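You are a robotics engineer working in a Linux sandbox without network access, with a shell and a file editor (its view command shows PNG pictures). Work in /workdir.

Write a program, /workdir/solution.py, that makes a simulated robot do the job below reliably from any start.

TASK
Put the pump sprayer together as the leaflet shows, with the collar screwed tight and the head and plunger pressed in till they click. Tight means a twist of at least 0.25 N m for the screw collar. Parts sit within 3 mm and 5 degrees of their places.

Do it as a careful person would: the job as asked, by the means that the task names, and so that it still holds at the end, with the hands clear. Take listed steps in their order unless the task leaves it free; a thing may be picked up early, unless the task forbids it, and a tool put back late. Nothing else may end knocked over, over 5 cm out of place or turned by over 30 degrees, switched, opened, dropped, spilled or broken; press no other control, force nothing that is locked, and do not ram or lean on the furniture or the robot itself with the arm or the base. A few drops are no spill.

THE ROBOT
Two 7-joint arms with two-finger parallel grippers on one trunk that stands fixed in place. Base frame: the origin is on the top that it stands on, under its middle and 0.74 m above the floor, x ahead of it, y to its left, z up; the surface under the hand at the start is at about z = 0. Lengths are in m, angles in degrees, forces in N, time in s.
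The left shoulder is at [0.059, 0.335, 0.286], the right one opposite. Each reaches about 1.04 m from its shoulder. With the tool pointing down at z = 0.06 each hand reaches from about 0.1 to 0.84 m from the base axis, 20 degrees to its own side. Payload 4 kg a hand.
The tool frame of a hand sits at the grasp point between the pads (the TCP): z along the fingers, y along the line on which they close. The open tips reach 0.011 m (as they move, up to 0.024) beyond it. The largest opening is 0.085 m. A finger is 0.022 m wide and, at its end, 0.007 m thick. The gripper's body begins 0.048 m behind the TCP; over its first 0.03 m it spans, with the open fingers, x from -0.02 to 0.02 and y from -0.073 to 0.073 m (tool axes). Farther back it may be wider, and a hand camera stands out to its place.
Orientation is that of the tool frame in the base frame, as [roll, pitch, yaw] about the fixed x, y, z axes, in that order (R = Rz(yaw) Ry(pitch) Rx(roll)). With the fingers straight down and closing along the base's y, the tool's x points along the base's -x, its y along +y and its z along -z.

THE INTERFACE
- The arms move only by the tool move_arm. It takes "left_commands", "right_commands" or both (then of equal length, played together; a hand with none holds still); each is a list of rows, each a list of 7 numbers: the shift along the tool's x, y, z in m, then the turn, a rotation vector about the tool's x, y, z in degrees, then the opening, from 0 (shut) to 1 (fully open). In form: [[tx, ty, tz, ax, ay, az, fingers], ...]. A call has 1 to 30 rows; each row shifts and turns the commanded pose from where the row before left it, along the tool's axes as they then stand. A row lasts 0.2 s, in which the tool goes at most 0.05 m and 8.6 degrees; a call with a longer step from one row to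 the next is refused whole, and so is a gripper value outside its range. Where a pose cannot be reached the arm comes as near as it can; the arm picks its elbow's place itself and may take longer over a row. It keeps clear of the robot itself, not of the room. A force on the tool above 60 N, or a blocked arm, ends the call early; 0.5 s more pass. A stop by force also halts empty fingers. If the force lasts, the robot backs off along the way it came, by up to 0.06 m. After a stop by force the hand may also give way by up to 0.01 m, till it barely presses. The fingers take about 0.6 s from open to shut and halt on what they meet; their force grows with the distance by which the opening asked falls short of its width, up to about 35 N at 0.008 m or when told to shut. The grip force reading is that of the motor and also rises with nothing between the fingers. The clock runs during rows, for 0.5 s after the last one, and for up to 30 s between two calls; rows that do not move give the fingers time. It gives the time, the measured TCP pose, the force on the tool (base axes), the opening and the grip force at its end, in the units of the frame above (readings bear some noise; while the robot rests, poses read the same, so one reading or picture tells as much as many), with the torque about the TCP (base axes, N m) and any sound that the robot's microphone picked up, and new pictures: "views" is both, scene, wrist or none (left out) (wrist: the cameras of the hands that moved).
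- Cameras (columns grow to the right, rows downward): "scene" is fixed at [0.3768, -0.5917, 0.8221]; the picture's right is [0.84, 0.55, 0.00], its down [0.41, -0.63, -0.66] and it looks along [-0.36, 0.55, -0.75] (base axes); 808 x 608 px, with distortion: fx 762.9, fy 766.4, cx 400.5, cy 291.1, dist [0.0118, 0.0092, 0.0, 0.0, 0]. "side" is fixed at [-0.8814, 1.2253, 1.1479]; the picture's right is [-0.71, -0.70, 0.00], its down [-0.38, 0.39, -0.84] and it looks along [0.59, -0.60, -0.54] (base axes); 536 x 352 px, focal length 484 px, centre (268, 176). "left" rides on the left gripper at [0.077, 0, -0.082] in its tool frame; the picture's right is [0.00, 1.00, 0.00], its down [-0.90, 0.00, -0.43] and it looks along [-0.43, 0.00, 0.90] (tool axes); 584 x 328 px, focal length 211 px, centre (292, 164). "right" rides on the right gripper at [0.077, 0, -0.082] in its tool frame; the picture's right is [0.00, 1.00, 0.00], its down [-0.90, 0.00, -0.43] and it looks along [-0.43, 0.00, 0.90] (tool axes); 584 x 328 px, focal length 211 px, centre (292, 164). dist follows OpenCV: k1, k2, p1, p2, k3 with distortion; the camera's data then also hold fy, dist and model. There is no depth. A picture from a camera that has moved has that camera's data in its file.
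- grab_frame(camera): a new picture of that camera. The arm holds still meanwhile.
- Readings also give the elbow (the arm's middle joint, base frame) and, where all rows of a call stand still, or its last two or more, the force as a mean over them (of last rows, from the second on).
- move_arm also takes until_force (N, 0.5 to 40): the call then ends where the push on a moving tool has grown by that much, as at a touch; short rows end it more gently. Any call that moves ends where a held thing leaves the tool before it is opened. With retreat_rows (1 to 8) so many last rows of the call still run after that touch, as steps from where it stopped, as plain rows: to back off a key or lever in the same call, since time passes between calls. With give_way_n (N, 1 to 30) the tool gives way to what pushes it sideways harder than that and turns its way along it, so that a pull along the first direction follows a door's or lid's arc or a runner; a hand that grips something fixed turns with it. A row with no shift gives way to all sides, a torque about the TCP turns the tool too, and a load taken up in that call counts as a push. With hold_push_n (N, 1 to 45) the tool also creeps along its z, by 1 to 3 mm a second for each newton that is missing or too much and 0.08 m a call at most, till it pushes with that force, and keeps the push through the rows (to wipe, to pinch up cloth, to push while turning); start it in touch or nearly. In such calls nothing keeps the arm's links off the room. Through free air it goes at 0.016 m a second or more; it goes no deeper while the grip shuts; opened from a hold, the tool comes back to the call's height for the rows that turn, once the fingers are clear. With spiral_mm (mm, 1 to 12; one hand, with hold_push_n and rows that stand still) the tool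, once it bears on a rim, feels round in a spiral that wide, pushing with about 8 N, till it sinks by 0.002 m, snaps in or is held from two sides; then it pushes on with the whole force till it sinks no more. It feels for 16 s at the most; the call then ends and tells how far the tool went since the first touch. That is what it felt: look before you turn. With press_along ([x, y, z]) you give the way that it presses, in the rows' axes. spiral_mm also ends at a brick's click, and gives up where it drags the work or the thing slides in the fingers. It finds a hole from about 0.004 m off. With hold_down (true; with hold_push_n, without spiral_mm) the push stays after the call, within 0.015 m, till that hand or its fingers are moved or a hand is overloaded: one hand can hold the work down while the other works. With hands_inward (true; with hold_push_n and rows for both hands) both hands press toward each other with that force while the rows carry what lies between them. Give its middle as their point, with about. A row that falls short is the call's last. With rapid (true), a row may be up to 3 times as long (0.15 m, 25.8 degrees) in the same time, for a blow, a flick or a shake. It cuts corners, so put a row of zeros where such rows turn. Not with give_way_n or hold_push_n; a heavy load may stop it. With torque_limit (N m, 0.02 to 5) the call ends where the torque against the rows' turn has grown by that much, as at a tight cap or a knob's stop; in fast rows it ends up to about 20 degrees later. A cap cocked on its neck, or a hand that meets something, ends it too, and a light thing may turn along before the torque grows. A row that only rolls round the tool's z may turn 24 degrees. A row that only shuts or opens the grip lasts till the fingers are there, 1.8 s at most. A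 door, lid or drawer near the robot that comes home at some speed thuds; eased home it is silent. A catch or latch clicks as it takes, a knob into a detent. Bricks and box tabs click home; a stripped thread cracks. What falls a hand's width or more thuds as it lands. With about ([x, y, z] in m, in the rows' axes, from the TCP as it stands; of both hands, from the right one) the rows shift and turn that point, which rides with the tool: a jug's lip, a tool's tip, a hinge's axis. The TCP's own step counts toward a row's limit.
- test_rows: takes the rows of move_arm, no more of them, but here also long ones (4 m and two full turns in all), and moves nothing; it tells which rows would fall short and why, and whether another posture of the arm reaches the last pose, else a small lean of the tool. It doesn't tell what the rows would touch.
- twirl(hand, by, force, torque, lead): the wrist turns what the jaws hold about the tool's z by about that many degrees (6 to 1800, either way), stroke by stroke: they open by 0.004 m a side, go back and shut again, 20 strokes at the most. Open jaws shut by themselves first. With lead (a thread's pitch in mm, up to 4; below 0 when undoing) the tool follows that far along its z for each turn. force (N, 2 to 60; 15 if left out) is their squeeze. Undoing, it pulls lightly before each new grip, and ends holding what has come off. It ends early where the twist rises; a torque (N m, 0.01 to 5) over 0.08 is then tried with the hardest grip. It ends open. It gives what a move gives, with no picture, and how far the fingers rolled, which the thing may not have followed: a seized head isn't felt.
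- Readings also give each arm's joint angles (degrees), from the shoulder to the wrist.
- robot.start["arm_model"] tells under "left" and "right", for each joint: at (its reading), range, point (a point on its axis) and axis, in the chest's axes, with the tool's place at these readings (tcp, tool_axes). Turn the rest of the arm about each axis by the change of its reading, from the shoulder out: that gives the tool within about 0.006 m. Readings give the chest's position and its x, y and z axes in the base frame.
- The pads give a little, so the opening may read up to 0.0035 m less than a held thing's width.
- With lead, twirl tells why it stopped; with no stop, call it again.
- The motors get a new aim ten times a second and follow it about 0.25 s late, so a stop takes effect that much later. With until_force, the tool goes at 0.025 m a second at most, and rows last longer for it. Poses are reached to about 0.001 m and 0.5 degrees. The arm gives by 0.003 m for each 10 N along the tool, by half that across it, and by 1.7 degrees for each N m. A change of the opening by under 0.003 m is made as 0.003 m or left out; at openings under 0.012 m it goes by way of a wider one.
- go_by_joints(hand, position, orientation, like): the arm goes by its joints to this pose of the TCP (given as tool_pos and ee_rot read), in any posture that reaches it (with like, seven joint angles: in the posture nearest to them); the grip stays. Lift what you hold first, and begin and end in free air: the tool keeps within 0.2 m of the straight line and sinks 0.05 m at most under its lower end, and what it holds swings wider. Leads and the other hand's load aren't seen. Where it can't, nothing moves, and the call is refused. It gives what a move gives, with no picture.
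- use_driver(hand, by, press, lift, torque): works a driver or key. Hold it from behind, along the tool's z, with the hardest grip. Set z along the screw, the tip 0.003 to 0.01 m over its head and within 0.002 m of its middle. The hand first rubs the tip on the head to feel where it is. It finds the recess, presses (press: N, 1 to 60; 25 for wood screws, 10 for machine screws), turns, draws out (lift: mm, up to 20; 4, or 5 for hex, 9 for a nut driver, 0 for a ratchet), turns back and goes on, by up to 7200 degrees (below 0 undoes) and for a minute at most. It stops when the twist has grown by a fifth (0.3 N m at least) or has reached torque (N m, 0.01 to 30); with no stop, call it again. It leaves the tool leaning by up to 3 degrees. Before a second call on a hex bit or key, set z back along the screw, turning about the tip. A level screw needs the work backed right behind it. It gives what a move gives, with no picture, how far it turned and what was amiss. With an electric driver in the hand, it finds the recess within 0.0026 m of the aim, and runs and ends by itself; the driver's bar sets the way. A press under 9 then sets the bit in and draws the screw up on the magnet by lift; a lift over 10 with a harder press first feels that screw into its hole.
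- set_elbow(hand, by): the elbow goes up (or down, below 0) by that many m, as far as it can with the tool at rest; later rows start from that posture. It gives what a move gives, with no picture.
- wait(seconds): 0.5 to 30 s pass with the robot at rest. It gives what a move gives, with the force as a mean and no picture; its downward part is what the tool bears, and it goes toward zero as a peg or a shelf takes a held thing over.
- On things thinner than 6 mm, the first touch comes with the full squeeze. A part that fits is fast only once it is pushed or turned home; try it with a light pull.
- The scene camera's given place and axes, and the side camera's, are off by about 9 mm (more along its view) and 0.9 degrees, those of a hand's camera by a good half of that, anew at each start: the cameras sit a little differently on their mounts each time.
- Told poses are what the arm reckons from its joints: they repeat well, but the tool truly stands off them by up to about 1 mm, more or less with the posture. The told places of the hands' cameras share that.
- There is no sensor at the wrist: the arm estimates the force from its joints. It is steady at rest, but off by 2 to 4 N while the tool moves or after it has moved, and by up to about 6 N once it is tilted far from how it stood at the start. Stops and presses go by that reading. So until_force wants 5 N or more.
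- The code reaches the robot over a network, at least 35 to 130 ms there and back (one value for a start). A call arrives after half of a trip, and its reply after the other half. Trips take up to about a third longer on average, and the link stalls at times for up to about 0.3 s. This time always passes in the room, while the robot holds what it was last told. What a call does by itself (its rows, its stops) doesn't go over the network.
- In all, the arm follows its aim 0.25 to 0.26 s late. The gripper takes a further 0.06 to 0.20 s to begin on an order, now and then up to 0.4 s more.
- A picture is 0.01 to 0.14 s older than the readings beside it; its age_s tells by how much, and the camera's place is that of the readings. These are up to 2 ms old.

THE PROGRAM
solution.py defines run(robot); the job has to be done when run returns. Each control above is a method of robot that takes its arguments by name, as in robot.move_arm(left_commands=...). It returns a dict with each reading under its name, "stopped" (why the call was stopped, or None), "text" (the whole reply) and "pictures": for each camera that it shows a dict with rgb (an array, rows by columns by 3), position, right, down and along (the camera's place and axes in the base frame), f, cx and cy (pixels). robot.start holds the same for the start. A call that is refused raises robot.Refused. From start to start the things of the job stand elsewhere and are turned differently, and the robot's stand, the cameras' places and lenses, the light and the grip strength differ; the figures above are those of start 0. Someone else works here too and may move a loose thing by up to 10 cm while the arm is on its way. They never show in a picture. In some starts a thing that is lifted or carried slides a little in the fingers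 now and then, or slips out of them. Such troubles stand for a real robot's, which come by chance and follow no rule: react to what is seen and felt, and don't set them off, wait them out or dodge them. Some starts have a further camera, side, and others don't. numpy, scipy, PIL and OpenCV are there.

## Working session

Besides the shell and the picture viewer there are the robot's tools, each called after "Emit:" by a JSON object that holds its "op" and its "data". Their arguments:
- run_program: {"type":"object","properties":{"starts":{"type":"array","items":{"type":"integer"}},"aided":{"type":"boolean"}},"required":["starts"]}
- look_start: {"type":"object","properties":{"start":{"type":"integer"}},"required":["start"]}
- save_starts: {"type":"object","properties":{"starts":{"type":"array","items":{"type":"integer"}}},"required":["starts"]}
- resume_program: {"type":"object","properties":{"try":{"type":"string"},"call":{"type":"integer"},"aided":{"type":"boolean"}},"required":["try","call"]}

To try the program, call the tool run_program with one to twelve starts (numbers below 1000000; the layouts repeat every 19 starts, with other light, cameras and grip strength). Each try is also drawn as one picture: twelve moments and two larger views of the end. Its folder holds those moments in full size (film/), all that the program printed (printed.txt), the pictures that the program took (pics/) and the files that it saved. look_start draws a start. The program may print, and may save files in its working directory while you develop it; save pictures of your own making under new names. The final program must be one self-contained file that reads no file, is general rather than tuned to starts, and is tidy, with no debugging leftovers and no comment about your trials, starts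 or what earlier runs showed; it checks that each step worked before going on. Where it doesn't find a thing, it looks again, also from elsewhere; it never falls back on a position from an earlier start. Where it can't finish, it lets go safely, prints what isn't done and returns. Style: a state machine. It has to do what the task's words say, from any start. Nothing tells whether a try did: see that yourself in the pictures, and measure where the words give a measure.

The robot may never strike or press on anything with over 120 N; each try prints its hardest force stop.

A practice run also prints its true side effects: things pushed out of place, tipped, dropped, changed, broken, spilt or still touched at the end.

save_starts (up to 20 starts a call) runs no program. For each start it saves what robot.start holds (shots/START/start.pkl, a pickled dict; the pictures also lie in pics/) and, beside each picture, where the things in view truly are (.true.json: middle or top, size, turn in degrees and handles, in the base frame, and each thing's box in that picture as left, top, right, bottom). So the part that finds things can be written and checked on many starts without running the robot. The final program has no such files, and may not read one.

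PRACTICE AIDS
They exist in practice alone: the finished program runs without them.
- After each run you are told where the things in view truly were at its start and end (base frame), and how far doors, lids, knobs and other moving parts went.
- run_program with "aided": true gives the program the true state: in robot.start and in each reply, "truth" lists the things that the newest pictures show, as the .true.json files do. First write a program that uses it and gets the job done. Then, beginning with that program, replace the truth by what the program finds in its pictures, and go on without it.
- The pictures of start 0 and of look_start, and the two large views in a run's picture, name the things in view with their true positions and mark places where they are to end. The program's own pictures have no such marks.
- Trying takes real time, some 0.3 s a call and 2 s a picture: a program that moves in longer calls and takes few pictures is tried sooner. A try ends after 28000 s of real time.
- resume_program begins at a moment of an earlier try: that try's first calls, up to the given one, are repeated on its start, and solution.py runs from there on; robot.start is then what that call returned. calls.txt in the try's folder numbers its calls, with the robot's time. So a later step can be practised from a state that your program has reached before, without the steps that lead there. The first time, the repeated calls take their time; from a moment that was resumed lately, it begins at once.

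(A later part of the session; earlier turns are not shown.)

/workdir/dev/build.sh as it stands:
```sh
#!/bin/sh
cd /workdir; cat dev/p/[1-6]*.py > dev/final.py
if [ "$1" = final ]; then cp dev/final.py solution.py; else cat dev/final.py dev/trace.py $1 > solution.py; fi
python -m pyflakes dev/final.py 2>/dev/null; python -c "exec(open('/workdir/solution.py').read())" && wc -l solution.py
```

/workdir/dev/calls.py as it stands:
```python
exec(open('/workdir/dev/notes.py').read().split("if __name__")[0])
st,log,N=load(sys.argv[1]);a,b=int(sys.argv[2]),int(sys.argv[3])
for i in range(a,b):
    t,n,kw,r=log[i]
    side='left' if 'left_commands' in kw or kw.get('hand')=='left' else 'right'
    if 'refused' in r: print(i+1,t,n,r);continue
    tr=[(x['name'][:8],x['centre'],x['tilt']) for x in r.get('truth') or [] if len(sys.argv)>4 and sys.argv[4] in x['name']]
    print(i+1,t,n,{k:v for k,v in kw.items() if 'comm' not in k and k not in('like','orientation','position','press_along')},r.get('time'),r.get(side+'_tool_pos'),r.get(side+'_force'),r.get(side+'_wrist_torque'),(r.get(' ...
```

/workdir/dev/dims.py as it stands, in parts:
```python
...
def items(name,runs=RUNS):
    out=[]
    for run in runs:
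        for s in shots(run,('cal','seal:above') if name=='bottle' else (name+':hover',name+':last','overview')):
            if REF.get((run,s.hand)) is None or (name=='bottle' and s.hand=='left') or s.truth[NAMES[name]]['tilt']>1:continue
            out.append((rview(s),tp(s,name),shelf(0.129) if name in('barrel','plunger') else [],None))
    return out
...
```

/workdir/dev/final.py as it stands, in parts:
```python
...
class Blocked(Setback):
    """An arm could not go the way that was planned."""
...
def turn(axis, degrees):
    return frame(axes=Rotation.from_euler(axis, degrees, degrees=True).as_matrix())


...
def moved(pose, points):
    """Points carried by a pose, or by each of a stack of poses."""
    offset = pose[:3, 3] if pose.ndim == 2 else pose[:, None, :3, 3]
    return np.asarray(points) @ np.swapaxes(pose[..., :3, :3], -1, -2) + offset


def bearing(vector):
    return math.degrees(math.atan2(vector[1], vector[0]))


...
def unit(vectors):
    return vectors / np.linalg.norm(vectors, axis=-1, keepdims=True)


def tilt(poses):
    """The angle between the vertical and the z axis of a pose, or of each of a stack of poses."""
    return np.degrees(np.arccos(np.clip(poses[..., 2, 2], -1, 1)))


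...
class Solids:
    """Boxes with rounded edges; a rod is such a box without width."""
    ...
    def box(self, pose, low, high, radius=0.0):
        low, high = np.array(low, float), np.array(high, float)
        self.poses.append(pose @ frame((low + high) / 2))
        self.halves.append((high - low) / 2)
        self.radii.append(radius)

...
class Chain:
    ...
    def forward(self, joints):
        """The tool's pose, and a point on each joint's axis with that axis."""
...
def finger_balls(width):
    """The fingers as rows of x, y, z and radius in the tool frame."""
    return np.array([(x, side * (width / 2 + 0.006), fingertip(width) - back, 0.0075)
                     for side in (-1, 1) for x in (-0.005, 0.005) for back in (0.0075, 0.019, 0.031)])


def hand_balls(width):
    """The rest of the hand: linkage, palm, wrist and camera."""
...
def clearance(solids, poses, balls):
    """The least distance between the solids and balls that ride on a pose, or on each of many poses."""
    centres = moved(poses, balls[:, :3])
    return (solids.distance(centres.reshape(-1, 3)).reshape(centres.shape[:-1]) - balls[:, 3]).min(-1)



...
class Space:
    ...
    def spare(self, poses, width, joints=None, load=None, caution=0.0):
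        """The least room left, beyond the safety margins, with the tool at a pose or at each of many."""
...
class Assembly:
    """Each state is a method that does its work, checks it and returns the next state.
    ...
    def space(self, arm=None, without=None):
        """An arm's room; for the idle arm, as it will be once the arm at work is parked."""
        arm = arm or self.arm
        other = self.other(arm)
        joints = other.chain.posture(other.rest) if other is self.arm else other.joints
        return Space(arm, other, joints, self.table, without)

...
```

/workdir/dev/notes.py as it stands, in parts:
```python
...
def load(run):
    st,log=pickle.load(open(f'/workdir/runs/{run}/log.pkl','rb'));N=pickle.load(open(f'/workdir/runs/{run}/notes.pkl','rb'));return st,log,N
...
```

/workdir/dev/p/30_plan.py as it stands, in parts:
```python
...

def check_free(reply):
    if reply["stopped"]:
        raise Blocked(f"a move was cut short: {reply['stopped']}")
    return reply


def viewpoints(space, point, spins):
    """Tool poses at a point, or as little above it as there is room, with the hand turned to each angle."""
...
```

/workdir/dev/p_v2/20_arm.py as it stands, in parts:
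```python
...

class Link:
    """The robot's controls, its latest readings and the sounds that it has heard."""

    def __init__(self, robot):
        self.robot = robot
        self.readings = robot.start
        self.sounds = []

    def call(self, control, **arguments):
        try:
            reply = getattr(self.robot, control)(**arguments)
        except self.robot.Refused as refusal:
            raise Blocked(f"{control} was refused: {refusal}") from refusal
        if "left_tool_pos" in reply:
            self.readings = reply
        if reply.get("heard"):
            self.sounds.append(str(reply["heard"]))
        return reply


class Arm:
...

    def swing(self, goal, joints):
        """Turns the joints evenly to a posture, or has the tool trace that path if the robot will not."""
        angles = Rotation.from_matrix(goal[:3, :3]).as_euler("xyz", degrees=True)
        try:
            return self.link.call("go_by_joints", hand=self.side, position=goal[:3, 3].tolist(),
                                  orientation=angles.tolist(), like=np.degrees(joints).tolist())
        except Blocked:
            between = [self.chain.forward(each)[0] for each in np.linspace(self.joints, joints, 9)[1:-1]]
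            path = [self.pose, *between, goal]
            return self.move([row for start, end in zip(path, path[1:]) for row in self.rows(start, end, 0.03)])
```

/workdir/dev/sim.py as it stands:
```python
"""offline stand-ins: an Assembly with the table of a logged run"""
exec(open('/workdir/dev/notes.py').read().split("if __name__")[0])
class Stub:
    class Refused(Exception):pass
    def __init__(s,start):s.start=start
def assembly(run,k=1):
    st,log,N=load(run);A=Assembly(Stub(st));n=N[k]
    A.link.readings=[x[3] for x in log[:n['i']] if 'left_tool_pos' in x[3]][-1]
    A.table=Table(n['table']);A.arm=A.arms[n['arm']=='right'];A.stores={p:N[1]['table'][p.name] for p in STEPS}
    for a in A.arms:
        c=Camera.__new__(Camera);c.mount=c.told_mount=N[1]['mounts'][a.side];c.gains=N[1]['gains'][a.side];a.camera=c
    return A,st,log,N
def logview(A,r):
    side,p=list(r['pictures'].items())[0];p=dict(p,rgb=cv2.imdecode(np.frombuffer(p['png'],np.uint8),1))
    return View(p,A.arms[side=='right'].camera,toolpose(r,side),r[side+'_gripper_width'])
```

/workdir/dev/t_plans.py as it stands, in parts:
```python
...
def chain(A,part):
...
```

Emit:
{"op": "run_program", "data": {"starts": [200,201,202,203,204,205,206,207], "aided": true}}

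```text
start 200: the program ran to its end; ended at 783 s after 204 calls; force stops 0; side effects: none; picture: runs/031_start200/film.png
truly, at the start (base frame, m): neck seal middle [0.139, 0.11, 0.006], turned -58.0 degrees; pump barrel middle [0.23, 0.27, 0.092], turned -90.0 degrees; screw collar middle [0.11, -0.227, 0.011], turned -52.0 degrees; sprayer head middle [0.25, -0.248, 0.025], turned -90.0 degrees; pump plunger middle [0.23, 0.21, 0.099], turned -90.0 degrees; sprayer leaflet middle [0.531, 0.068, 0.133], turned -90.0 degrees; sprayer bottle middle [0.21, 0.0, 0.069], turned -90.0 degrees
truly, at the end (base frame, m): neck seal middle [0.139, 0.11, 0.006], turned -58.0 degrees; pump barrel middle [0.358, -0.11, 0.016], turned -57.0 degrees; screw collar middle [0.11, -0.227, 0.011], turned -52.0 degrees; sprayer head middle [0.396, -0.025, 0.019], turned 104.0 degrees; pump plunger middle [0.395, -0.081, 0.029], turned -61.0 degrees; glass polish tub middle [0.58, 0.52, 0.045], turned -72.0 degrees
carry (barrel): DROPPED
RECOVERED barrel
dump the right arm has no free way
carry (head): DROPPED
RECOVERED head
dump the right arm has no free way
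carry (plunger): DROPPED
RECOVERED plunger
dump the right arm has no free way
Not done: plunger.

start 201: the program ran to its end; ended at 787 s after 191 calls; force stops 0; side effects: none; picture: runs/031_start201/film.png
truly, at the start (base frame, m): neck seal middle [0.168, 0.168, 0.006], turned -108.0 degrees; pump barrel middle [0.23, 0.27, 0.092], turned -90.0 degrees; screw collar middle [0.129, -0.101, 0.011], turned -94.0 degrees; sprayer head middle [0.25, -0.248, 0.025], turned -90.0 degrees; pump plunger middle [0.23, 0.21, 0.099], turned -90.0 degrees; sprayer leaflet middle [0.404, -0.103, 0.133], turned -90.0 degrees; sprayer bottle middle [0.21, 0.0, 0.069], turned -90.0 degrees; glass polish tub middle [0.58, 0.52, 0.045], turned -72.0 degrees
truly, at the end (base frame, m): neck seal middle [0.168, 0.168, 0.006], turned -108.0 degrees; pump barrel middle [0.262, 0.202, 0.023], turned 30.0 degrees; screw collar middle [0.129, -0.101, 0.011], turned -94.0 degrees; sprayer head middle [0.298, 0.062, 0.024], turned 75.0 degrees; pump plunger middle [0.331, -0.015, 0.063], turned 75.0 degrees; glass polish tub middle [0.58, 0.52, 0.045], turned -72.0 degrees
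carry (barrel): DROPPED
approach (barrel): there is no way to take it
approach (barrel): there is no way to take it
LOST barrel
carry (head): DROPPED
RECOVERED head
dump the left arm has no free way
carry (plunger): DROPPED
RECOVERED plunger
dump the left arm has no free way
Not done: plunger.

start 202: the program ran to its end; ended at 662 s after 189 calls; force stops 0; side effects: none; picture: runs/031_start202/film.png
truly, at the start (base frame, m): neck seal middle [0.055, 0.111, 0.006], turned -81.0 degrees; pump barrel middle [0.23, 0.27, 0.092], turned -90.0 degrees; screw collar middle [0.034, -0.103, 0.011], turned -82.0 degrees; sprayer head middle [0.25, -0.248, 0.025], turned -90.0 degrees; pump plunger middle [0.23, 0.21, 0.099], turned -90.0 degrees; sprayer leaflet middle [0.452, -0.031, 0.133], turned -74.0 degrees; glass polish tub middle [0.58, 0.52, 0.045], turned -72.0 degrees; sprayer bottle middle [0.21, 0.0, 0.069], turned -90.0 degrees
truly, at the end (base frame, m): neck seal middle [0.055, 0.111, 0.006], turned -81.0 degrees; pump barrel middle [0.331, -0.06, 0.016], turned -152.0 degrees; screw collar middle [0.034, -0.103, 0.011], turned -82.0 degrees; sprayer head middle [0.259, 0.137, 0.024], turned 67.0 degrees; pump plunger middle [0.286, 0.053, 0.013], turned 14.0 degrees; glass polish tub middle [0.58, 0.52, 0.045], turned -72.0 degrees
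carry (barrel): DROPPED
RECOVERED barrel
dump the left arm has no free way
carry (head): DROPPED
RECOVERED head
dump the left arm has no free way
carry (plunger): DROPPED
approach (plunger): there is no way to take it
approach (plunger): there is no way to take it
LOST plunger
Not done: plunger.

start 203: the program ran to its end; ended at 735 s after 192 calls; force stops 0; side effects: none; picture: runs/031_start203/film.png
truly, at the start (base frame, m): neck seal middle [0.115, 0.158, 0.006], turned -56.0 degrees; pump barrel middle [0.23, 0.27, 0.092], turned -90.0 degrees; screw collar middle [0.167, -0.179, 0.011], turned -122.0 degrees; sprayer head middle [0.25, -0.248, 0.025], turned -90.0 degrees; pump plunger middle [0.23, 0.21, 0.099], turned -90.0 degrees; sprayer leaflet middle [0.482, 0.116, 0.133], turned -72.0 degrees; sprayer bottle middle [0.21, 0.0, 0.069], turned -90.0 degrees; glass polish tub middle [0.58, 0.52, 0.045], turned -72.0 degrees
truly, at the end (base frame, m): neck seal middle [0.115, 0.158, 0.006], turned -56.0 degrees; pump barrel middle [0.365, -0.276, 0.015], turned -64.0 degrees; screw collar middle [0.167, -0.179, 0.011], turned -122.0 degrees; sprayer head middle [0.388, 0.044, 0.019], turned 124.0 degrees; pump plunger middle [0.398, -0.049, 0.013], turned -126.0 degrees; glass polish tub middle [0.58, 0.52, 0.045], turned -72.0 degrees
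carry (barrel): DROPPED
RECOVERED barrel
dump the right arm has no free way
take (head): the fingers have met something
carry (head): DROPPED
RECOVERED head
dump the left arm has no free way
carry (plunger): DROPPED
RECOVERED plunger
dump the left arm has no free way
Not done: plunger.

start 204: the program ran to its end; ended at 932 s after 191 calls; force stops 0; side effects: none; picture: runs/031_start204/film.png
truly, at the start (base frame, m): neck seal middle [0.13, 0.23, 0.006], turned -97.0 degrees; pump barrel middle [0.23, 0.27, 0.092], turned -90.0 degrees; screw collar middle [0.111, -0.144, 0.011], turned -113.0 degrees; sprayer head middle [0.25, -0.248, 0.025], turned -90.0 degrees; pump plunger middle [0.23, 0.21, 0.099], turned -90.0 degrees; sprayer leaflet middle [0.394, 0.057, 0.133], turned -90.0 degrees; sprayer bottle middle [0.21, 0.0, 0.069], turned -90.0 degrees
truly, at the end (base frame, m): neck seal middle [0.13, 0.23, 0.006], turned -97.0 degrees; pump barrel middle [0.289, 0.071, 0.018], turned -177.0 degrees; screw collar middle [0.111, -0.144, 0.011], turned -113.0 degrees; sprayer head middle [0.299, 0.027, 0.035], turned -96.0 degrees; pump plunger middle [0.266, 0.028, 0.031], turned -179.0 degrees; glass polish tub middle [0.58, 0.52, 0.045], turned -72.0 degrees
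carry (barrel): DROPPED
approach (barrel): there is no way to take it
approach (barrel): there is no way to take it
LOST barrel
carry (head): DROPPED
RECOVERED head
dump the left arm has no free way
carry (plunger): DROPPED
RECOVERED plunger
dump the left arm has no free way
Not done: plunger.

start 205: the program ran to its end; ended at 1042 s after 223 calls; force stops 0; side effects: none; picture: runs/031_start205/film.png
truly, at the start (base frame, m): neck seal middle [0.152, 0.093, 0.006], turned -56.0 degrees; pump barrel middle [0.23, 0.22, 0.092], turned -90.0 degrees; screw collar middle [0.05, -0.132, 0.011], turned -96.0 degrees; sprayer head middle [0.25, -0.298, 0.025], turned -90.0 degrees; pump plunger middle [0.23, 0.16, 0.099], turned -90.0 degrees; sprayer leaflet middle [0.418, -0.059, 0.133], turned -81.0 degrees; sprayer bottle middle [0.21, -0.05, 0.069], turned -90.0 degrees; glass polish tub middle [0.58, 0.47, 0.045], turned -72.0 degrees
truly, at the end (base frame, m): neck seal middle [0.152, 0.093, 0.006], turned -56.0 degrees; pump barrel middle [0.628, 0.354, 0.016], turned 8.0 degrees; screw collar middle [0.05, -0.132, 0.011], turned -96.0 degrees; sprayer head middle [0.285, 0.037, 0.016], turned 93.0 degrees; pump plunger middle [0.307, 0.028, 0.032], turned 89.0 degrees
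carry (barrel): DROPPED
inspect (barrel): it is not where it seemed to be
inspect (barrel): it is not where it seemed to be
LOST barrel
carry (head): DROPPED
RECOVERED head
dump the left arm has no free way
carry (plunger): DROPPED
RECOVERED plunger
dump the right arm has no free way
Not done: plunger.

start 206: the program ran to its end; ended at 622 s after 160 calls; force stops 0; side effects: none; picture: runs/031_start206/film.png
truly, at the start (base frame, m): neck seal middle [0.038, 0.217, 0.006], turned -113.0 degrees; pump barrel middle [0.23, 0.27, 0.092], turned -90.0 degrees; screw collar middle [0.034, -0.193, 0.011], turned -76.0 degrees; sprayer head middle [0.25, -0.248, 0.025], turned -90.0 degrees; pump plunger middle [0.23, 0.21, 0.099], turned -90.0 degrees; sprayer leaflet middle [0.451, -0.062, 0.133], turned -73.0 degrees; sprayer bottle middle [0.21, 0.0, 0.069], turned -90.0 degrees
truly, at the end (base frame, m): neck seal middle [0.038, 0.217, 0.006], turned -113.0 degrees; pump barrel middle [0.288, 0.08, 0.016], turned -176.0 degrees; screw collar middle [0.034, -0.193, 0.011], turned -76.0 degrees; sprayer head middle [0.311, 0.065, 0.045], turned 106.0 degrees; pump plunger middle [0.271, 0.183, 0.014], turned -19.0 degrees; glass polish tub middle [0.58, 0.52, 0.045], turned -72.0 degrees
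carry (barrel): DROPPED
approach (barrel): there is no way to take it
approach (barrel): there is no way to take it
LOST barrel
carry (head): DROPPED
RECOVERED head
dump the left arm has no free way
carry (plunger): DROPPED
RECOVERED plunger
dump the left arm has no free way
Not done: plunger.

start 207: the program ran to its end; ended at 773 s after 194 calls; force stops 0; side effects: pumping leaflet is still touched; picture: runs/031_start207/film.png
truly, at the start (base frame, m): neck seal middle [0.141, 0.185, 0.006], turned -93.0 degrees; pump barrel middle [0.23, 0.27, 0.092], turned -90.0 degrees; screw collar middle [0.166, -0.161, 0.011], turned -62.0 degrees; sprayer head middle [0.25, -0.248, 0.025], turned -90.0 degrees; pump plunger middle [0.23, 0.21, 0.099], turned -90.0 degrees; sprayer leaflet middle [0.479, -0.026, 0.133], turned -71.0 degrees; sprayer bottle middle [0.21, 0.0, 0.069], turned -90.0 degrees
truly, at the end (base frame, m): neck seal middle [0.141, 0.185, 0.006], turned -93.0 degrees; pump barrel middle [0.242, -0.359, 0.021], turned 142.0 degrees; screw collar middle [0.166, -0.161, 0.011], turned -62.0 degrees; sprayer head middle [0.25, -0.248, 0.026], turned -117.0 degrees; pump plunger middle [0.544, -0.19, 0.013], turned 53.0 degrees; sprayer leaflet middle [0.242, -0.413, 0.121], turned -83.0 degrees; glass polish tub middle [0.58, 0.52, 0.045], turned -72.0 degrees
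carry (barrel): DROPPED
RECOVERED barrel
dump the right arm has no free way
approach (head): it is not where it was last seen
search (head): the head is nowhere to be seen
search (head): the head is nowhere to be seen
LOST head
carry (plunger): DROPPED
RECOVERED plunger
dump the right arm has no free way
Not done: plunger.
```

```bash
cd /workdir; python dev/notes.py 031_start207 35 110; python dev/calls.py 031_start207 66 100 leaf | cut -c1-230
```

```text
36 148s cpu7 r seal calibrate_other_hand est [0.14  0.185 0.006] t0 err [-0.5  0.   0. ] t0 
39 164s cpu2 r barrel approach est [0.23  0.27  0.092] t0 err [0.  0.4 0. ] t0 
43 170s cpu0 r barrel take est [0.23  0.271 0.092] t0 
44 176s cpu0 r barrel lift est [0.23  0.27  0.227] t0 err [-0.3  0.8 -0.3] t0 
48 182s cpu0 r barrel carry est [0.238 0.166 0.298] t0 err [-105.   144.2  281.5] t83 DROPPED
50 185s cpu0 r barrel recover est [0.23  0.271 0.092] t0 err [-113.   248.8   76. ] t83 
56 201s cpu5 r barrel search est [0.343 0.023 0.015] t83 err [-0.2  0.8 -1. ] t83 0.14 0.56 
63 234s cpu52 r barrel inspect est [0.343 0.023 0.015] t83 err [ 0.   0.9 -1. ] t83 0.69 
66 271s cpu3 r barrel approach est [0.343 0.023 0.015] t83 err [ 0.   0.9 -1. ] t83 
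70 276s cpu0 r barrel take est [0.343 0.023 0.015] t83 
71 282s cpu0 r barrel lift est [0.343 0.024 0.15 ] t83 err [-2.9  8.  -1. ] t83 
75 292s cpu3 r barrel lay_down est [ 0.359 -0.174  0.018] t85 err [-0.5  8.   2.4] t83 
82 319s cpu46 r barrel inspect est [ 0.36  -0.182  0.015] t83 err [ 0.4 -0.  -1. ] t83 0.64 
85 359s cpu2 r barrel approach est [ 0.361 -0.182  0.015] t83 err [ 1.2  0.3 -1. ] t83 
89 364s cpu0 r barrel take est [ 0.361 -0.181  0.015] t83 
90 370s cpu0 r barrel lift est [ 0.361 -0.181  0.148] t83 err [0.4 0.7 0.4] t83 
98 394s cpu1 l head approach est [ 0.25  -0.247  0.024] t0 err [-0.1  1.  -1.5] t3 it is not where it was last seen
100 396s cpu0 l head recover est [ 0.25  -0.247  0.024] t0 err [-0.1  1.  -1.5] t3 
67 barrel:take move_arm {} 272.3 [0.3272, 0.0591, 0.0624] [-0.8, 0.3, 1.8] [0.06, -0.1, 0.07]   [('sprayer ', [0.479, -0.026, 0.133], 0)]
68 barrel:take move_arm {'until_force': 10} 274.2 [0.326, 0.0585, 0.0313] [-1.1, -1.6, 2.2] [0.31, -0.05, 0.1]   [('sprayer ', [0.479, -0.026, 0.133], 0)]
69 barrel:take move_arm {'views': 'wrist'} 275.0 [0.326, 0.0585, 0.0311] [-1.3, -1.6, 2.3] [0.31, -0.05, 0.1]   [('sprayer ', [0.479, -0.026, 0.133], 0)]
70 barrel:take move_arm {} 276.5 [0.326, 0.0585, 0.031] [-0.3, -1.2, 1.0] [0.31, 0.01, 0.1]   [('sprayer ', [0.479, -0.026, 0.133], 0)]
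71 barrel:lift move_arm {'until_force': 12} 282.5 [0.3265, 0.0598, 0.1661] [-0.6, -0.9, -0.9] [0.3, -0.09, -0.1]   [('sprayer ', [0.479, -0.026, 0.133], 0)]
72 barrel:lay_down go_by_joints {'hand': 'right'} 287.4 [0.3598, -0.1359, 0.0768] [0.1, -1.2, 0.8] [0.24, 0.13, -0.06]   [('sprayer ', [0.479, -0.026, 0.133], 0)]
73 barrel:lay_down move_arm {'until_force': 6} 289.7 [0.3596, -0.1352, 0.0358] [0.2, -1.2, 0.0] [0.3, -0.02, -0.06]   [('sprayer ', [0.479, -0.026, 0.133], 0)]
74 barrel:lay_down move_arm {} 290.9 [0.3596, -0.1352, 0.0358] [0.2, -1.2, 0.2] [0.29, -0.01, -0.05]   [('sprayer ', [0.479, -0.026, 0.133], 0)]
75 barrel:lay_down move_arm {} 292.1 [0.3596, -0.135, 0.0963] [0.0, -0.8, -0.9] [0.2, 0.13, 0.01]   [('sprayer ', [0.479, -0.026, 0.133], 0)]
76 barrel:inspect move_arm {} 293.7 [0.3598, -0.135, 0.0959] [-0.1, -0.7, -0.7] [0.22, 0.14, -0.01]   [('sprayer ', [0.479, -0.026, 0.133], 0)]
77 barrel:inspect go_by_joints {'hand': 'right'} 302.9 [0.3594, -0.1616, 0.1323] [-0.2, -0.1, 0.6] [0.15, 0.07, 0.0]   [('sprayer ', [0.479, -0.026, 0.133], 0)]
78 barrel:inspect move_arm {'views': 'wrist'} 303.7 [0.3594, -0.1615, 0.1324] [-0.3, -0.1, 0.6] [0.13, 0.08, -0.01]   [('sprayer ', [0.479, -0.026, 0.133], 0)]
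79 barrel:inspect go_by_joints {'hand': 'right'} 310.5 [0.3589, -0.1617, 0.1324] [0.2, -0.1, 0.4] [0.18, 0.06, -0.05]   [('sprayer ', [0.479, -0.026, 0.133], 0)]
80 barrel:inspect move_arm {'views': 'wrist'} 311.3 [0.3589, -0.1617, 0.1324] [0.3, -0.1, 0.3] [0.18, 0.07, -0.06]   [('sprayer ', [0.479, -0.026, 0.133], 0)]
81 barrel:inspect go_by_joints {'hand': 'right'} 318.2 [0.3592, -0.1618, 0.1325] [0.3, -0.8, 0.4] [0.2, 0.19, -0.04]   [('sprayer ', [0.479, -0.026, 0.133], 0)]
82 barrel:inspect move_arm {'views': 'wrist'} 319.0 [0.3592, -0.1619, 0.1324] [0.2, -0.8, 0.4] [0.21, 0.17, -0.03]   [('sprayer ', [0.479, -0.026, 0.133], 0)]
83 barrel:approach move_arm {} 350.4 [0.3592, -0.1619, 0.1324] [0.3, -0.8, 0.6] [0.2, 0.18, -0.04]   [('sprayer ', [0.479, -0.026, 0.133], 0)]
84 barrel:approach go_by_joints {'hand': 'right'} 358.1 [0.3596, -0.2551, 0.0909] [0.4, 0.7, 0.6] [-0.02, 0.05, -0.15]   [('sprayer ', [0.479, -0.026, 0.133], 0)]
85 barrel:approach move_arm {'views': 'wrist'} 358.9 [0.3596, -0.2549, 0.0909] [0.4, 0.8, 0.4] [-0.02, 0.05, -0.17]   [('sprayer ', [0.479, -0.026, 0.133], 0)]
86 barrel:take move_arm {} 360.2 [0.359, -0.2553, 0.0634] [-0.7, 0.4, 0.2] [0.12, -0.08, -0.18]   [('sprayer ', [0.479, -0.026, 0.133], 0)]
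87 barrel:take move_arm {'until_force': 10} 362.2 [0.3605, -0.2551, 0.0314] [0.4, 1.3, -0.7] [0.04, 0.14, -0.18]   [('sprayer ', [0.479, -0.026, 0.133], 0)]
88 barrel:take move_arm {'views': 'wrist'} 363.0 [0.3602, -0.2549, 0.0315] [0.4, 1.2, -0.7] [0.06, 0.14, -0.17]   [('sprayer ', [0.479, -0.026, 0.133], 0)]
89 barrel:take move_arm {} 364.5 [0.3602, -0.255, 0.0316] [1.0, 0.7, 0.3] [0.04, 0.22, -0.1]   [('sprayer ', [0.479, -0.026, 0.133], 0)]
90 barrel:lift move_arm {'until_force': 12} 370.5 [0.3601, -0.2549, 0.165] [-0.1, 0.2, -1.1] [0.07, -0.01, -0.18]   [('sprayer ', [0.479, -0.026, 0.133], 0)]
91 barrel:lift go_by_joints {'hand': 'right'} 375.3 [0.2499, 0.0001, 0.38] [0.3, -1.3, -0.5] [0.43, 0.07, -0.06]   [('sprayer ', [0.479, -0.026, 0.133], 0)]
92 barrel:lift move_arm {} 376.6 [0.2498, 0.0, 0.3801] [0.5, -1.3, -0.2] [0.43, 0.09, -0.06]  thud, thud, thud [('sprayer ', [0.479, -0.026, 0.133], 0)]
93 barrel:lift move_arm {} 377.8 [0.2497, -0.0002, 0.4397] [0.0, 0.7, 0.3] [0.07, 0.08, 0.05]   [('sprayer ', [0.479, -0.026, 0.133], 0)]
94 head:approach go_by_joints {'hand': 'right'} 383.4 [0.3, -0.6001, 0.3801] [0.5, -1.3, 0.2] [0.29, 0.13, -0.03]   []
95 head:approach move_arm {} 384.7 [0.3, 0.5997, 0.3797] [-2.9, -1.7, 0.2] [0.15, -0.61, 0.05]   []
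96 head:approach go_by_joints {'hand': 'left'} 391.6 [0.2495, -0.2496, 0.2599] [-0.4, -1.9, 2.6] [0.23, -0.09, -0.05]   [('sprayer ', [0.213, -0.414, 0.137], 68)]
97 head:approach move_arm {} 393.4 [0.2543, -0.2487, 0.1048] [2.0, -2.2, 9.6] [0.3, 0.16, 0.13]   [('sprayer ', [0.24, -0.414, 0.121], 78)]
98 head:approach move_arm {'views': 'wrist'} 394.2 [0.2542, -0.2486, 0.1047] [1.9, -2.4, 9.1] [0.31, 0.13, 0.16]   [('sprayer ', [0.24, -0.414, 0.121], 78)]
99 head:recover move_arm {} 395.4 [0.2542, -0.2486, 0.1048] [1.9, -2.5, 9.1] [0.32, 0.14, 0.14]   [('sprayer ', [0.24, -0.414, 0.121], 78)]
100 head:recover move_arm {} 396.5 [0.2498, -0.2481, 0.1595] [-0.4, 0.2, 1.0] [-0.06, -0.08, 0.03]   [('sprayer ', [0.241, -0.413, 0.122], 77)]
```

View /workdir/runs/031_start207/film.png

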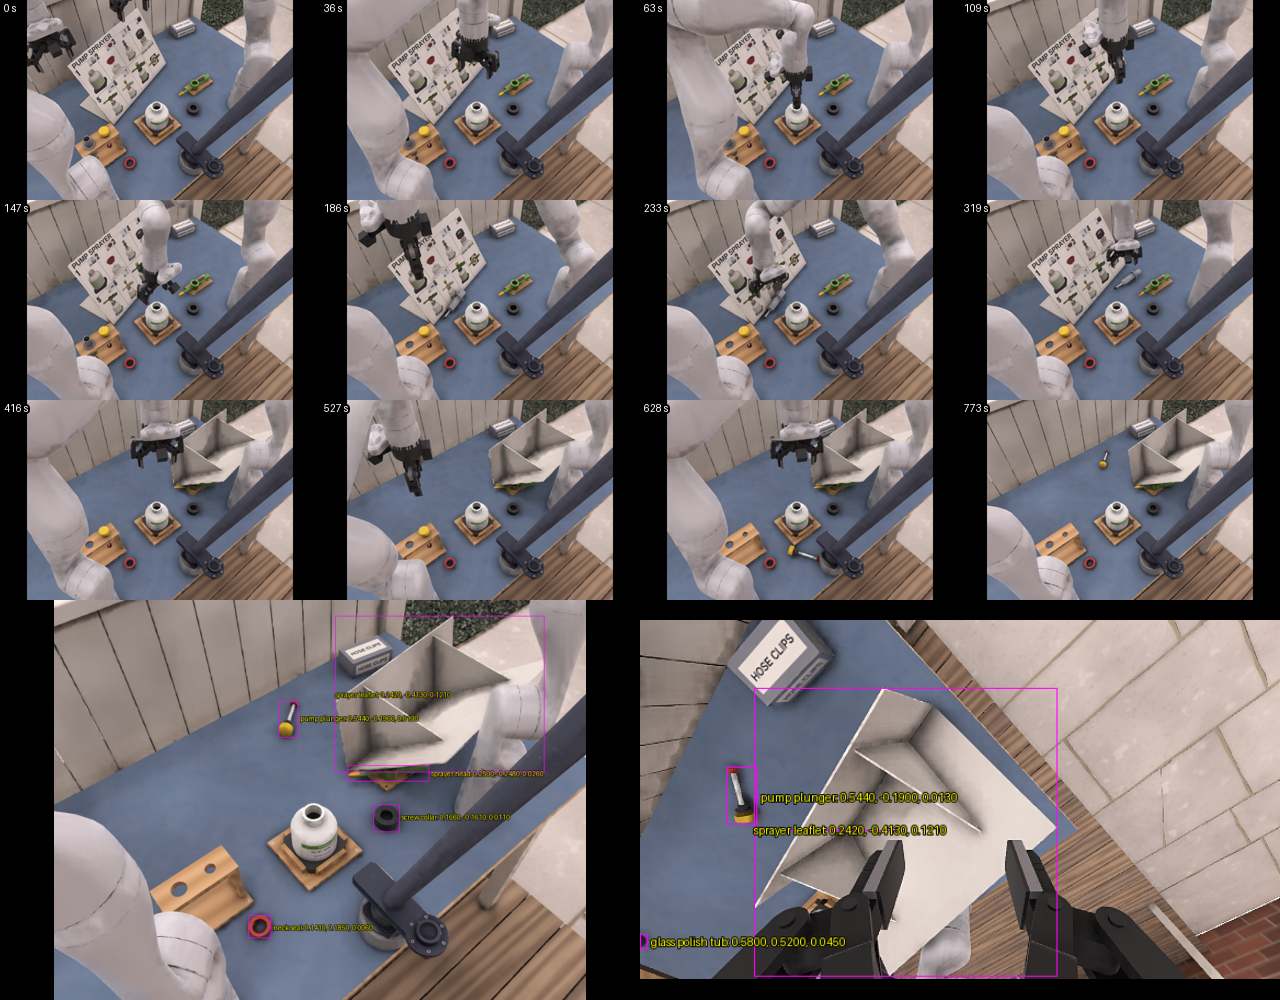

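```bash
cd /workdir; cat > /tmp/t.py <<'E'
exec(open('/workdir/dev/sim.py').read())
run='031_start207';st,log,N=load(run);k=[k for k,n in enumerate(N) if n['i']==98][0]
A,st,log,N=assembly(run,k);arm=A.arms[0];A.arm=arm
L=A.table['leaflet'];print('leaflet',L[:3,3].round(3),bearing(L[:3,0]),moved(L@turn('y',30),(0,0,0.1525)).round(3))
a,b=log[94][3],log[95][3];print(log[95][2],b['text'] if 'text' in b else '', {k:v for k,v in b.items() if k not in('truth','pictures')})
j0,j1=np.radians(a['left_joint angles']),np.radians(b['left_joint angles']);print(a['left_joint angles'],b['left_joint angles'])
A.link.readings=a;space=A.space()
S=Solids();S.box(L@turn('y',30),(0,-0.212,0),(0.003,0.212,0.305))
for j in np.linspace(j0,j1,21):
    p,pts,_=arm.chain.forward(j)
    print(p[:3,3].round(3),round(180-tilt(p)),'%.3f'%space.spare(p,0.06,j,caution=0.012),'fingers %.3f hand %.3f'%(clearance(S,p,finger_balls(0.06)),clearance(S,p,hand_balls(0.06))))
E
export OMP_NUM_THREADS=1; python /tmp/t.py
```

```text
leaflet [ 0.39  -0.055  0.   ] 18.999999999999996 [ 0.462 -0.03   0.132]
{'hand': 'left', 'position': [0.24992683134943705, -0.24897166075247412, 0.2596539591341652], 'orientation': [180.0, 0.0, -89.79948423091652], 'like': [71.69034574216171, 44.57212391800782, 8.365236354267514e-05, 48.39777070935654, 0.0017630531981348452, 87.0316006543178, 18.094828954324846]}  {'stopped': None, 'time': 391.6, 'left_tool_pos': [0.2495, -0.2496, 0.2599], 'left_ee_rot': [180.0, -0.1, -89.6], 'left_force': [-0.4, -1.9, 2.6], 'left_wrist_torque': [0.23, -0.09, -0.05], 'left_gripper_width': 0.0604, 'left_grip_force': 0.0, 'left_joint angles': [70.9, 44.6, -2.1, 48.3, 1.5, 87.0, 17.1], 'left_elbow': [0.162, 0.052, 0.5849], 'right_tool_pos': [0.3, -0.6001, 0.3801], 'right_ee_rot': [-180.0, 0.2, -45.1],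 'right_force': [0.6, -1.0, 0.4], 'right_wrist_torque': [0.23, 0.14, -0.04], 'right_gripper_width': 0.046, 'right_grip_force': 0.1, 'right_joint angles': [-46.0, 6.5, 3.1, 86.1, -0.4, 87.6, 3.9], 'right_elbow': [0.0889, -0.3681, 0.7041], 'chest position': [-0.0001, -0.0, 0.2857], 'chest axes': [[1.0, 0.0, 0.0], [0.0, 1.0, 0.0], [0.0, 0.0, 1.0]]}
[-44.8, 6.4, 4.1, 86.3, -0.3, 87.5, 4.0] [70.9, 44.6, -2.1, 48.3, 1.5, 87.0, 17.1]
[0.3   0.599 0.38 ] 0 0.016 fingers 0.407 hand 0.399
[0.337 0.582 0.378] 0 0.016 fingers 0.378 hand 0.370
[0.373 0.559 0.375] 1 0.016 fingers 0.347 hand 0.339
[0.408 0.532 0.373] 1 0.016 fingers 0.313 hand 0.307
[0.44  0.5   0.369] 1 0.016 fingers 0.278 hand 0.273
[0.468 0.463 0.366] 1 0.016 fingers 0.241 hand 0.238
[0.493 0.423 0.362] 1 0.016 fingers 0.203 hand 0.203
[0.514 0.378 0.357] 1 0.016 fingers 0.165 hand 0.169
[0.529 0.33  0.352] 1 0.016 fingers 0.129 hand 0.138
[0.54  0.28  0.346] 1 0.017 fingers 0.097 hand 0.115
[0.544 0.227 0.341] 1 0.017 fingers 0.078 hand 0.101
[0.543 0.173 0.334] 1 0.017 fingers 0.061 hand 0.087
[0.535 0.118 0.328] 1 0.016 fingers 0.045 hand 0.076
[0.521 0.064 0.321] 1 0.017 fingers 0.041 hand 0.076
[0.5   0.01  0.313] 1 0.003 fingers 0.031 hand 0.065
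[ 0.473 -0.042  0.305] 1 0.017 fingers 0.038 hand 0.058
[ 0.44  -0.091  0.297] 1 0.019 fingers 0.074 hand 0.076
[ 0.4   -0.138  0.288] 0 0.019 fingers 0.115 hand 0.114
[ 0.355 -0.18   0.279] 0 0.019 fingers 0.159 hand 0.158
[ 0.305 -0.217  0.27 ] 0 0.020 fingers 0.206 hand 0.206
[ 0.25  -0.249  0.26 ] 0 0.020 fingers 0.256 hand 0.257
```

```bash
cd /workdir; cat > /tmp/t.py <<'E'
exec(open('/workdir/dev/sim.py').read())
import glob,os
R=[]
for run in sorted(glob.glob('/workdir/runs/0[23]*_*')):
    run=os.path.basename(run)
    try: st,log,N=load(run)
    except Exception: continue
    if int(run[:3]) in range(26,30):continue
    A=Assembly(Stub(st));prev=st
    for i,(t,n,kw,r) in enumerate(log):
        if n=='go_by_joints':
            arm=A.arms[kw['hand']=='right'];j0=np.radians(prev[kw['hand']+'_joint angles']);j1=np.radians(kw['like'])
            P=np.array([arm.chain.forward(j)[0][:3,3] for j in np.linspace(j0,j1,17)]);d=unit(P[-1]-P[0]+1e-9)
            s=np.clip((P-P[0])@d,0,np.linalg.norm(P[-1]-P[0]));stray=np.linalg.norm(P-P[0]-s[:,None]*d,axis=1).max();sink=min(P[0,2],P[-1,2])-P[:,2].min()
            end=np.abs(np.array(r[kw['hand']+'_joint angles'])-kw['like']).max() if 'time' in r else 0
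            R.append((run,i+1,t,stray,sink,np.degrees(np.abs(j1-j0)).max(),np.degrees(np.abs(j1-j0)[:6]).max(),r['time']-prev['time'] if 'time' in r else -1,end,bool(r.get('stopped'))))
        if 'time' in r and 'left_tool_pos' in r:prev=r
pickle.dump(R,open('/tmp/R.pkl','wb'))
print(len(R),np.histogram([r[3] for r in R],[0,.05,.1,.15,.17,.19,.2,.25,1])[0])
for r in R:
    if r[3]>0.185 or r[4]>0.03 or r[7]<0 or (r[8]>12 and not r[9]):print(*[('%.3f'%x if isinstance(x,float) else x) for x in r])
E
export OMP_NUM_THREADS=1; python /tmp/t.py | cut -c1-120 | awk 'NR<=70'
```

```text
3593 [3060   91   93  101  189   11   33   15]
020_start123 3 seal:survey 0.051 0.034 137.856 84.500 7.800 4.800 False
020_start123 21 seal:calibrate_other_hand 0.217 0.000 122.093 120.711 25.000 2.800 False
020_start123 83 collar:approach 0.212 0.000 116.814 116.814 5.900 3.800 False
020_start123 169 plunger:finish 0.210 0.000 117.111 117.111 6.300 3.600 False
020_start129 24 seal:calibrate_other_hand 0.147 0.000 122.990 112.700 7.000 14.199 False
020_start129 99 collar:approach 0.193 0.000 113.589 113.589 5.900 0.211 False
020_start129 185 plunger:finish 0.195 0.000 117.797 117.797 6.400 3.000 False
021_start133 24 seal:calibrate_other_hand 0.201 0.000 123.315 122.464 7.000 4.398 False
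021_start133 82 collar:approach 0.205 0.000 124.137 124.137 6.200 6.400 False
021_start133 152 plunger:approach 0.205 0.000 118.079 118.079 6.100 2.400 False
021_start133 178 plunger:finish 0.210 0.000 122.636 122.636 6.700 0.348 False
021_start142 21 seal:calibrate_other_hand 0.214 0.000 122.189 119.688 32.600 4.500 False
021_start142 84 collar:approach 0.212 0.000 115.185 115.185 5.800 4.100 False
021_start142 170 plunger:finish 0.209 0.000 116.188 116.188 6.300 1.900 False
022_start200 48 collar:approach 0.216 0.000 121.622 121.622 6.800 2.800 False
022_start200 50 collar:approach 0.306 0.000 125.172 125.172 7.000 1.200 False
022_start200 95 plunger:carry 0.011 0.000 22.578 22.578 2.000 12.948 False
022_start201 5 seal:survey 0.066 0.030 208.014 119.809 11.300 3.400 False
022_start201 51 collar:approach 0.191 0.000 142.031 142.031 7.200 1.000 False
022_start201 53 collar:approach 0.234 0.000 126.106 126.106 6.900 2.400 False
022_start202 50 collar:approach 0.229 0.000 126.071 126.071 7.000 3.700 False
022_start202 52 collar:approach 0.275 0.000 139.828 139.828 7.400 1.600 False
022_start203 50 collar:approach 0.188 0.000 118.257 118.257 6.900 6.100 False
022_start203 52 collar:approach 0.253 0.000 122.268 122.268 6.700 2.100 False
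022_start204 52 collar:approach 0.198 0.000 127.649 127.649 7.100 1.600 False
022_start204 55 collar:approach 0.261 0.000 129.580 129.580 6.900 3.300 False
022_start205 22 seal:calibrate_other_hand 0.187 0.000 123.219 118.229 7.100 4.800 False
022_start205 24 seal:calibrate_other_hand 0.148 0.000 123.371 112.968 7.100 16.999 False
022_start205 28 seal:calibrate_other_hand 0.000 0.000 120.145 7.301 7.000 12.501 False
022_start205 51 collar:approach 0.194 0.000 123.044 123.044 7.400 5.100 False
022_start205 54 collar:approach 0.281 0.000 135.182 135.182 7.000 2.400 False
022_start206 50 collar:approach 0.233 0.000 129.163 129.163 7.800 1.800 False
022_start206 52 collar:approach 0.305 0.000 140.117 140.117 7.500 3.800 False
022_start207 51 collar:approach 0.197 0.000 125.558 125.558 7.900 2.400 False
022_start207 54 collar:approach 0.249 0.000 124.430 124.430 6.800 0.300 False
023_start201 5 seal:survey 0.066 0.030 208.014 119.809 11.300 2.100 False
023_start205 22 seal:calibrate_other_hand 0.190 0.000 123.219 118.329 7.000 6.400 False
023_start205 24 seal:calibrate_other_hand 0.148 0.000 123.171 112.054 7.100 15.299 False
024_start201 5 seal:survey 0.066 0.030 208.014 119.809 11.200 4.600 False
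024_start204 109 barrel:finish 0.194 0.000 116.937 112.949 6.800 2.400 False
024_start205 22 seal:calibrate_other_hand 0.190 0.000 123.219 118.529 7.100 3.000 False
024_start205 24 seal:calibrate_other_hand 0.147 0.000 123.071 113.074 7.100 15.699 False
025_start201 5 seal:survey 0.066 0.030 208.014 119.809 11.200 4.500 False
025_start204 184 collar:finish 0.222 0.000 130.074 130.074 7.000 0.900 False
025_start205 22 seal:calibrate_other_hand 0.190 0.000 123.119 118.429 7.000 3.100 False
025_start205 28 seal:calibrate_other_hand 0.000 0.000 120.246 8.801 6.900 14.001 False
025_start205 85 collar:approach 0.193 0.000 113.912 113.912 5.900 0.312 False
025_start206 68 seal:approach 0.272 0.000 137.483 137.483 7.400 2.800 False
025_start207 225 collar:finish 0.224 0.000 108.901 108.901 5.600 1.900 False
025_start209 24 seal:calibrate_other_hand 0.200 0.000 123.130 122.812 7.000 3.198 False
025_start209 81 collar:approach 0.204 0.000 123.201 123.201 6.200 1.500 False
025_start209 151 plunger:approach 0.204 0.000 122.130 122.130 6.300 1.300 False
025_start209 199 plunger:approach 0.205 0.000 121.730 121.730 6.300 3.300 False
025_start209 224 plunger:inspect 0.227 0.000 117.501 117.501 8.100 6.300 False
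025_start209 235 plunger:approach 0.205 0.000 118.230 118.230 6.200 2.500 False
025_start209 283 plunger:finish 0.232 0.000 117.701 117.701 6.000 1.400 False
030_start300 22 seal:calibrate_other_hand 0.187 0.000 122.408 118.420 7.000 5.300 False
030_start300 28 seal:calibrate_other_hand 0.000 0.000 120.862 11.001 6.900 16.201 False
030_start300 95 collar:approach 0.193 0.000 112.004 112.004 5.900 0.300 False
030_start300 183 plunger:finish 0.194 0.000 117.020 117.020 6.400 3.900 False
030_start304 24 seal:calibrate_other_hand 0.200 0.000 123.815 119.336 7.100 2.098 False
030_start304 82 collar:approach 0.204 0.000 123.440 123.440 6.300 6.000 False
030_start304 179 plunger:approach 0.205 0.000 118.184 118.184 6.100 3.000 False
030_start304 206 plunger:finish 0.210 0.000 123.240 123.240 6.700 4.500 False
030_start305 161 head:lay_down 0.031 0.000 203.586 61.010 -1 0 False
031_start200 79 head:approach 0.269 0.000 115.834 115.834 6.400 2.300 False
031_start200 120 head:lay_down 0.131 0.052 129.746 129.746 7.400 1.797 False
031_start200 133 head:approach 0.220 0.000 122.396 108.907 7.000 2.000 False
031_start201 5 seal:survey 0.066 0.030 208.014 119.809 11.200 3.200 False
```

```bash
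cd /workdir; python - <<'E'
p='/workdir/dev/p/20_arm.py';s=open(p).read()
a='''    def swing(self, goal, joints):
        """Turns the joints evenly to a posture, or has the tool trace that path if the robot will not."""
'''
b='''    def swing(self, goal, joints):
        """Turns the joints evenly to a posture, in legs so short that the robot does not pick another way."""
        legs = math.ceil(np.degrees(np.abs(joints - self.joints)[:6].max()) / 60)
        for posture in np.linspace(self.joints, joints, legs + 1)[1:-1]:
            check_free(self.swing_once(self.chain.forward(posture)[0], posture))
        return self.swing_once(goal, joints)

    def swing_once(self, goal, joints):
        """Goes by the joints, or has the tool trace that path if the robot will not."""
'''
assert a in s;s=s.replace(a,b)
a='''def check_free(reply):
    if reply["stopped"]:
        raise Blocked(f"a move was cut short: {reply['stopped']}")
    return reply


'''
s=s.replace('class Link:',a+'class Link:');open(p,'w').write(s)
p='/workdir/dev/p/30_plan.py';s=open(p).read();assert a in s;s=s.replace(a,'');open(p,'w').write(s)
E
dev/build.sh; cat dev/pic.py; for r in 201 204 206; do python dev/notes.py 031_start$r 44 80 | grep barrel; done; python dev/notes.py 031_start202 150 | grep plunger;  python dev/notes.py 031_start205 44 110 | grep barrel
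```

```text
1745 solution.py
"""pic.py RUN[,RUN] tags cols scale [x0 x1 y0 y1]"""
import pickle,sys,numpy as np,cv2
sys.path.insert(0,'/workdir/dev');from mont import mont
ims=[]
for run in sys.argv[1].split(','):
  st,log=pickle.load(open(f'/workdir/runs/{run}/log.pkl','rb'))
  for i,(t,n,kw,r) in enumerate(log):
    if any(p in t or p==str(i+1) for p in sys.argv[2].split(',')):
        for k,p in (r.get('pictures') or {}).items():
            im=cv2.imdecode(np.frombuffer(p['png'],np.uint8),1)[...,::-1]
            if len(sys.argv)>5:x0,x1,y0,y1=map(int,sys.argv[5:9]);im=im[y0:y1,x0:x1]
            k=float(sys.argv[4]);im=cv2.resize(im,None,fx=k,fy=k,interpolation=cv2.INTER_CUBIC if k>=1 else cv2.INTER_AREA)
            cv2.putText(im,f"s{run.split('start')[1]} {i+1} {t}",(3,13),0,0.45,(0,255,255),1,cv2.LINE_AA);ims.append(im)
mont(ims,'/workdir/v/a.png',int(sys.argv[3]))
44 175s cpu0 r barrel lift est [0.23  0.27  0.226] t0 err [-0.1  1.4  0.1] t0 
48 181s cpu0 r barrel carry est [0.238 0.189 0.296] t0 err [-28.1   1.5 274.8] t92 DROPPED
50 184s cpu0 r barrel recover est [0.23  0.271 0.092] t0 err [-35.9  83.9  71. ] t92 
56 200s cpu20 r barrel search est [0.263 0.187 0.027] t100 err [-2.8  0.1  5.5] t92 0.13 0.63 
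66 250s cpu33 r barrel inspect est [0.266 0.188 0.02 ] t90 err [-0.4  0.9 -1.1] t92 0.59 
66 250s cpu3 r barrel approach est [0.266 0.188 0.02 ] t90 err [-0.4  0.9 -1.1] t92 there is no way to take it
68 284s cpu0 r barrel recover est [0.266 0.188 0.02 ] t90 err [-0.4  0.9 -1.1] t92 
74 306s cpu5 r barrel search est [0.266 0.189 0.015] t83 err [ 0.4  2.1 -6. ] t92 0.15 0.57 
44 172s cpu0 r barrel take est [0.231 0.271 0.092] t0 
45 178s cpu0 r barrel lift est [0.231 0.27  0.226] t0 err [-0.1  0.4  0.2] t0 
49 184s cpu0 r barrel carry est [0.237 0.233 0.285] t0 err [-50.9 165.1 267.1] t88 DROPPED
51 187s cpu0 r barrel recover est [0.231 0.271 0.092] t0 err [-57.4 202.9  74. ] t88 
69 356s cpu292 r barrel search est [0.285 0.085 0.022] t101 err [-2.5 17.   3.7] t88 0.26 0.41 0.34 0.41 0.22 0.41 0.26 0.41 0.29 0.4 
78 415s cpu44 r barrel inspect est [0.376 0.171 0.015] t83 err [ 88.4 102.6  -3. ] t88 0.42 
78 415s cpu3 r barrel approach est [0.376 0.171 0.015] t83 err [ 88.4 102.6  -3. ] t88 there is no way to take it
80 448s cpu0 r barrel recover est [0.376 0.171 0.015] t83 err [ 88.4 102.6  -3. ] t88 
44 172s cpu0 r barrel take est [0.23  0.271 0.092] t0 
45 178s cpu0 r barrel lift est [0.23  0.27  0.227] t0 err [-0.1  1.   0.3] t0 
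49 184s cpu0 r barrel carry est [0.238 0.168 0.298] t0 err [-58.7 108.5 282.5] t84 DROPPED
51 187s cpu0 r barrel recover est [0.23  0.271 0.092] t0 err [-66.6 211.7  77. ] t84 
57 203s cpu33 r barrel search est [0.297 0.059 0.016] t85 err [-0.3  0.3  0.7] t84 0.25 0.58 
64 261s cpu41 r barrel inspect est [0.297 0.06  0.015] t83 err [-0.4  0.5  0. ] t84 0.68 
64 261s cpu3 r barrel approach est [0.297 0.06  0.015] t83 err [-0.4  0.5  0. ] t84 there is no way to take it
66 294s cpu0 r barrel recover est [0.297 0.06  0.015] t83 err [-0.4  0.5  0. ] t84 
72 316s cpu5 r barrel search est [0.297 0.059 0.015] t83 err [0.  0.2 0. ] t84 0.15 0.65 
79 349s cpu43 r barrel inspect est [0.297 0.06  0.015] t83 err [-0.5  0.8  0. ] t84 0.68 
79 349s cpu3 r barrel approach est [0.297 0.06  0.015] t83 err [-0.5  0.8  0. ] t84 there is no way to take it
151 528s cpu0 l plunger carry est [0.24  0.172 0.223] t0 err [-45.7 118.6 209.9] t85 DROPPED
153 531s cpu0 l plunger recover est [0.231 0.21  0.099] t0 err [-55.2 157.   86. ] t85 
159 550s cpu2 l plunger search est [0.288 0.052 0.013] t85 err [ 2.2 -1.1 -0.2] t85 0.04 0.61 
168 574s cpu15 l plunger inspect est [0.287 0.052 0.013] t85 err [ 1.3 -1.2 -0.2] t85 0.62 
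168 574s cpu2 l plunger approach est [0.287 0.052 0.013] t85 err [ 1.3 -1.2 -0.2] t85 there is no way to take it
170 592s cpu0 l plunger recover est [0.287 0.052 0.013] t85 err [ 1.3 -1.2 -0.2] t85 
176 611s cpu2 l plunger search est [0.288 0.052 0.013] t85 err [ 2.5 -1.1 -0.2] t85 0.04 0.57 
185 634s cpu16 l plunger inspect est [0.287 0.052 0.013] t85 err [ 1.3 -1.4 -0.2] t85 0.64 
185 634s cpu2 l plunger approach est [0.287 0.052 0.013] t85 err [ 1.3 -1.4 -0.2] t85 there is no way to take it
189 662s cpu0 l plunger finish est [0.287 0.052 0.013] t85 err [ 1.3 -1.4 -0.2] t85 
44 178s cpu0 r barrel lift est [0.23  0.22  0.228] t0 err [ 0.4  1.1 -0.2] t0 
48 184s cpu0 r barrel carry est [0.238 0.128 0.29 ] t0 err [-379.9 -225.   274.1] t83 DROPPED
50 187s cpu0 r barrel recover est [0.231 0.22  0.092] t0 err [-397.  -133.5   76. ] t83 
68 355s cpu285 r barrel search est [ 0.564 -0.591  0.015] t83 err [ -63.9 -944.5   -1. ] t83 0.26 0.39 0.2 0.39 0.17 0.32 0.25 0.32 0.21 0.43 
77 415s cpu34 r barrel inspect est [ 0.564 -0.591  0.015] t83 err [ -63.9 -944.5   -1. ] t83 0.17 it is not where it seemed to be
79 448s cpu0 r barrel recover est [ 0.564 -0.591  0.015] t83 err [ -63.9 -944.5   -1. ] t83 
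98 618s cpu213 r barrel search est [ 0.622 -0.584  0.058] t46 err [  -6.2 -938.    41.8] t83 0.28 0.35 0.28 0.35 0.23 0.31 0.3 0.34 0.24 0.47 
106 675s cpu20 r barrel inspect est [ 0.622 -0.584  0.058] t46 err [  -6.2 -938.    41.8] t83 0.28 it is not where it seemed to be
```

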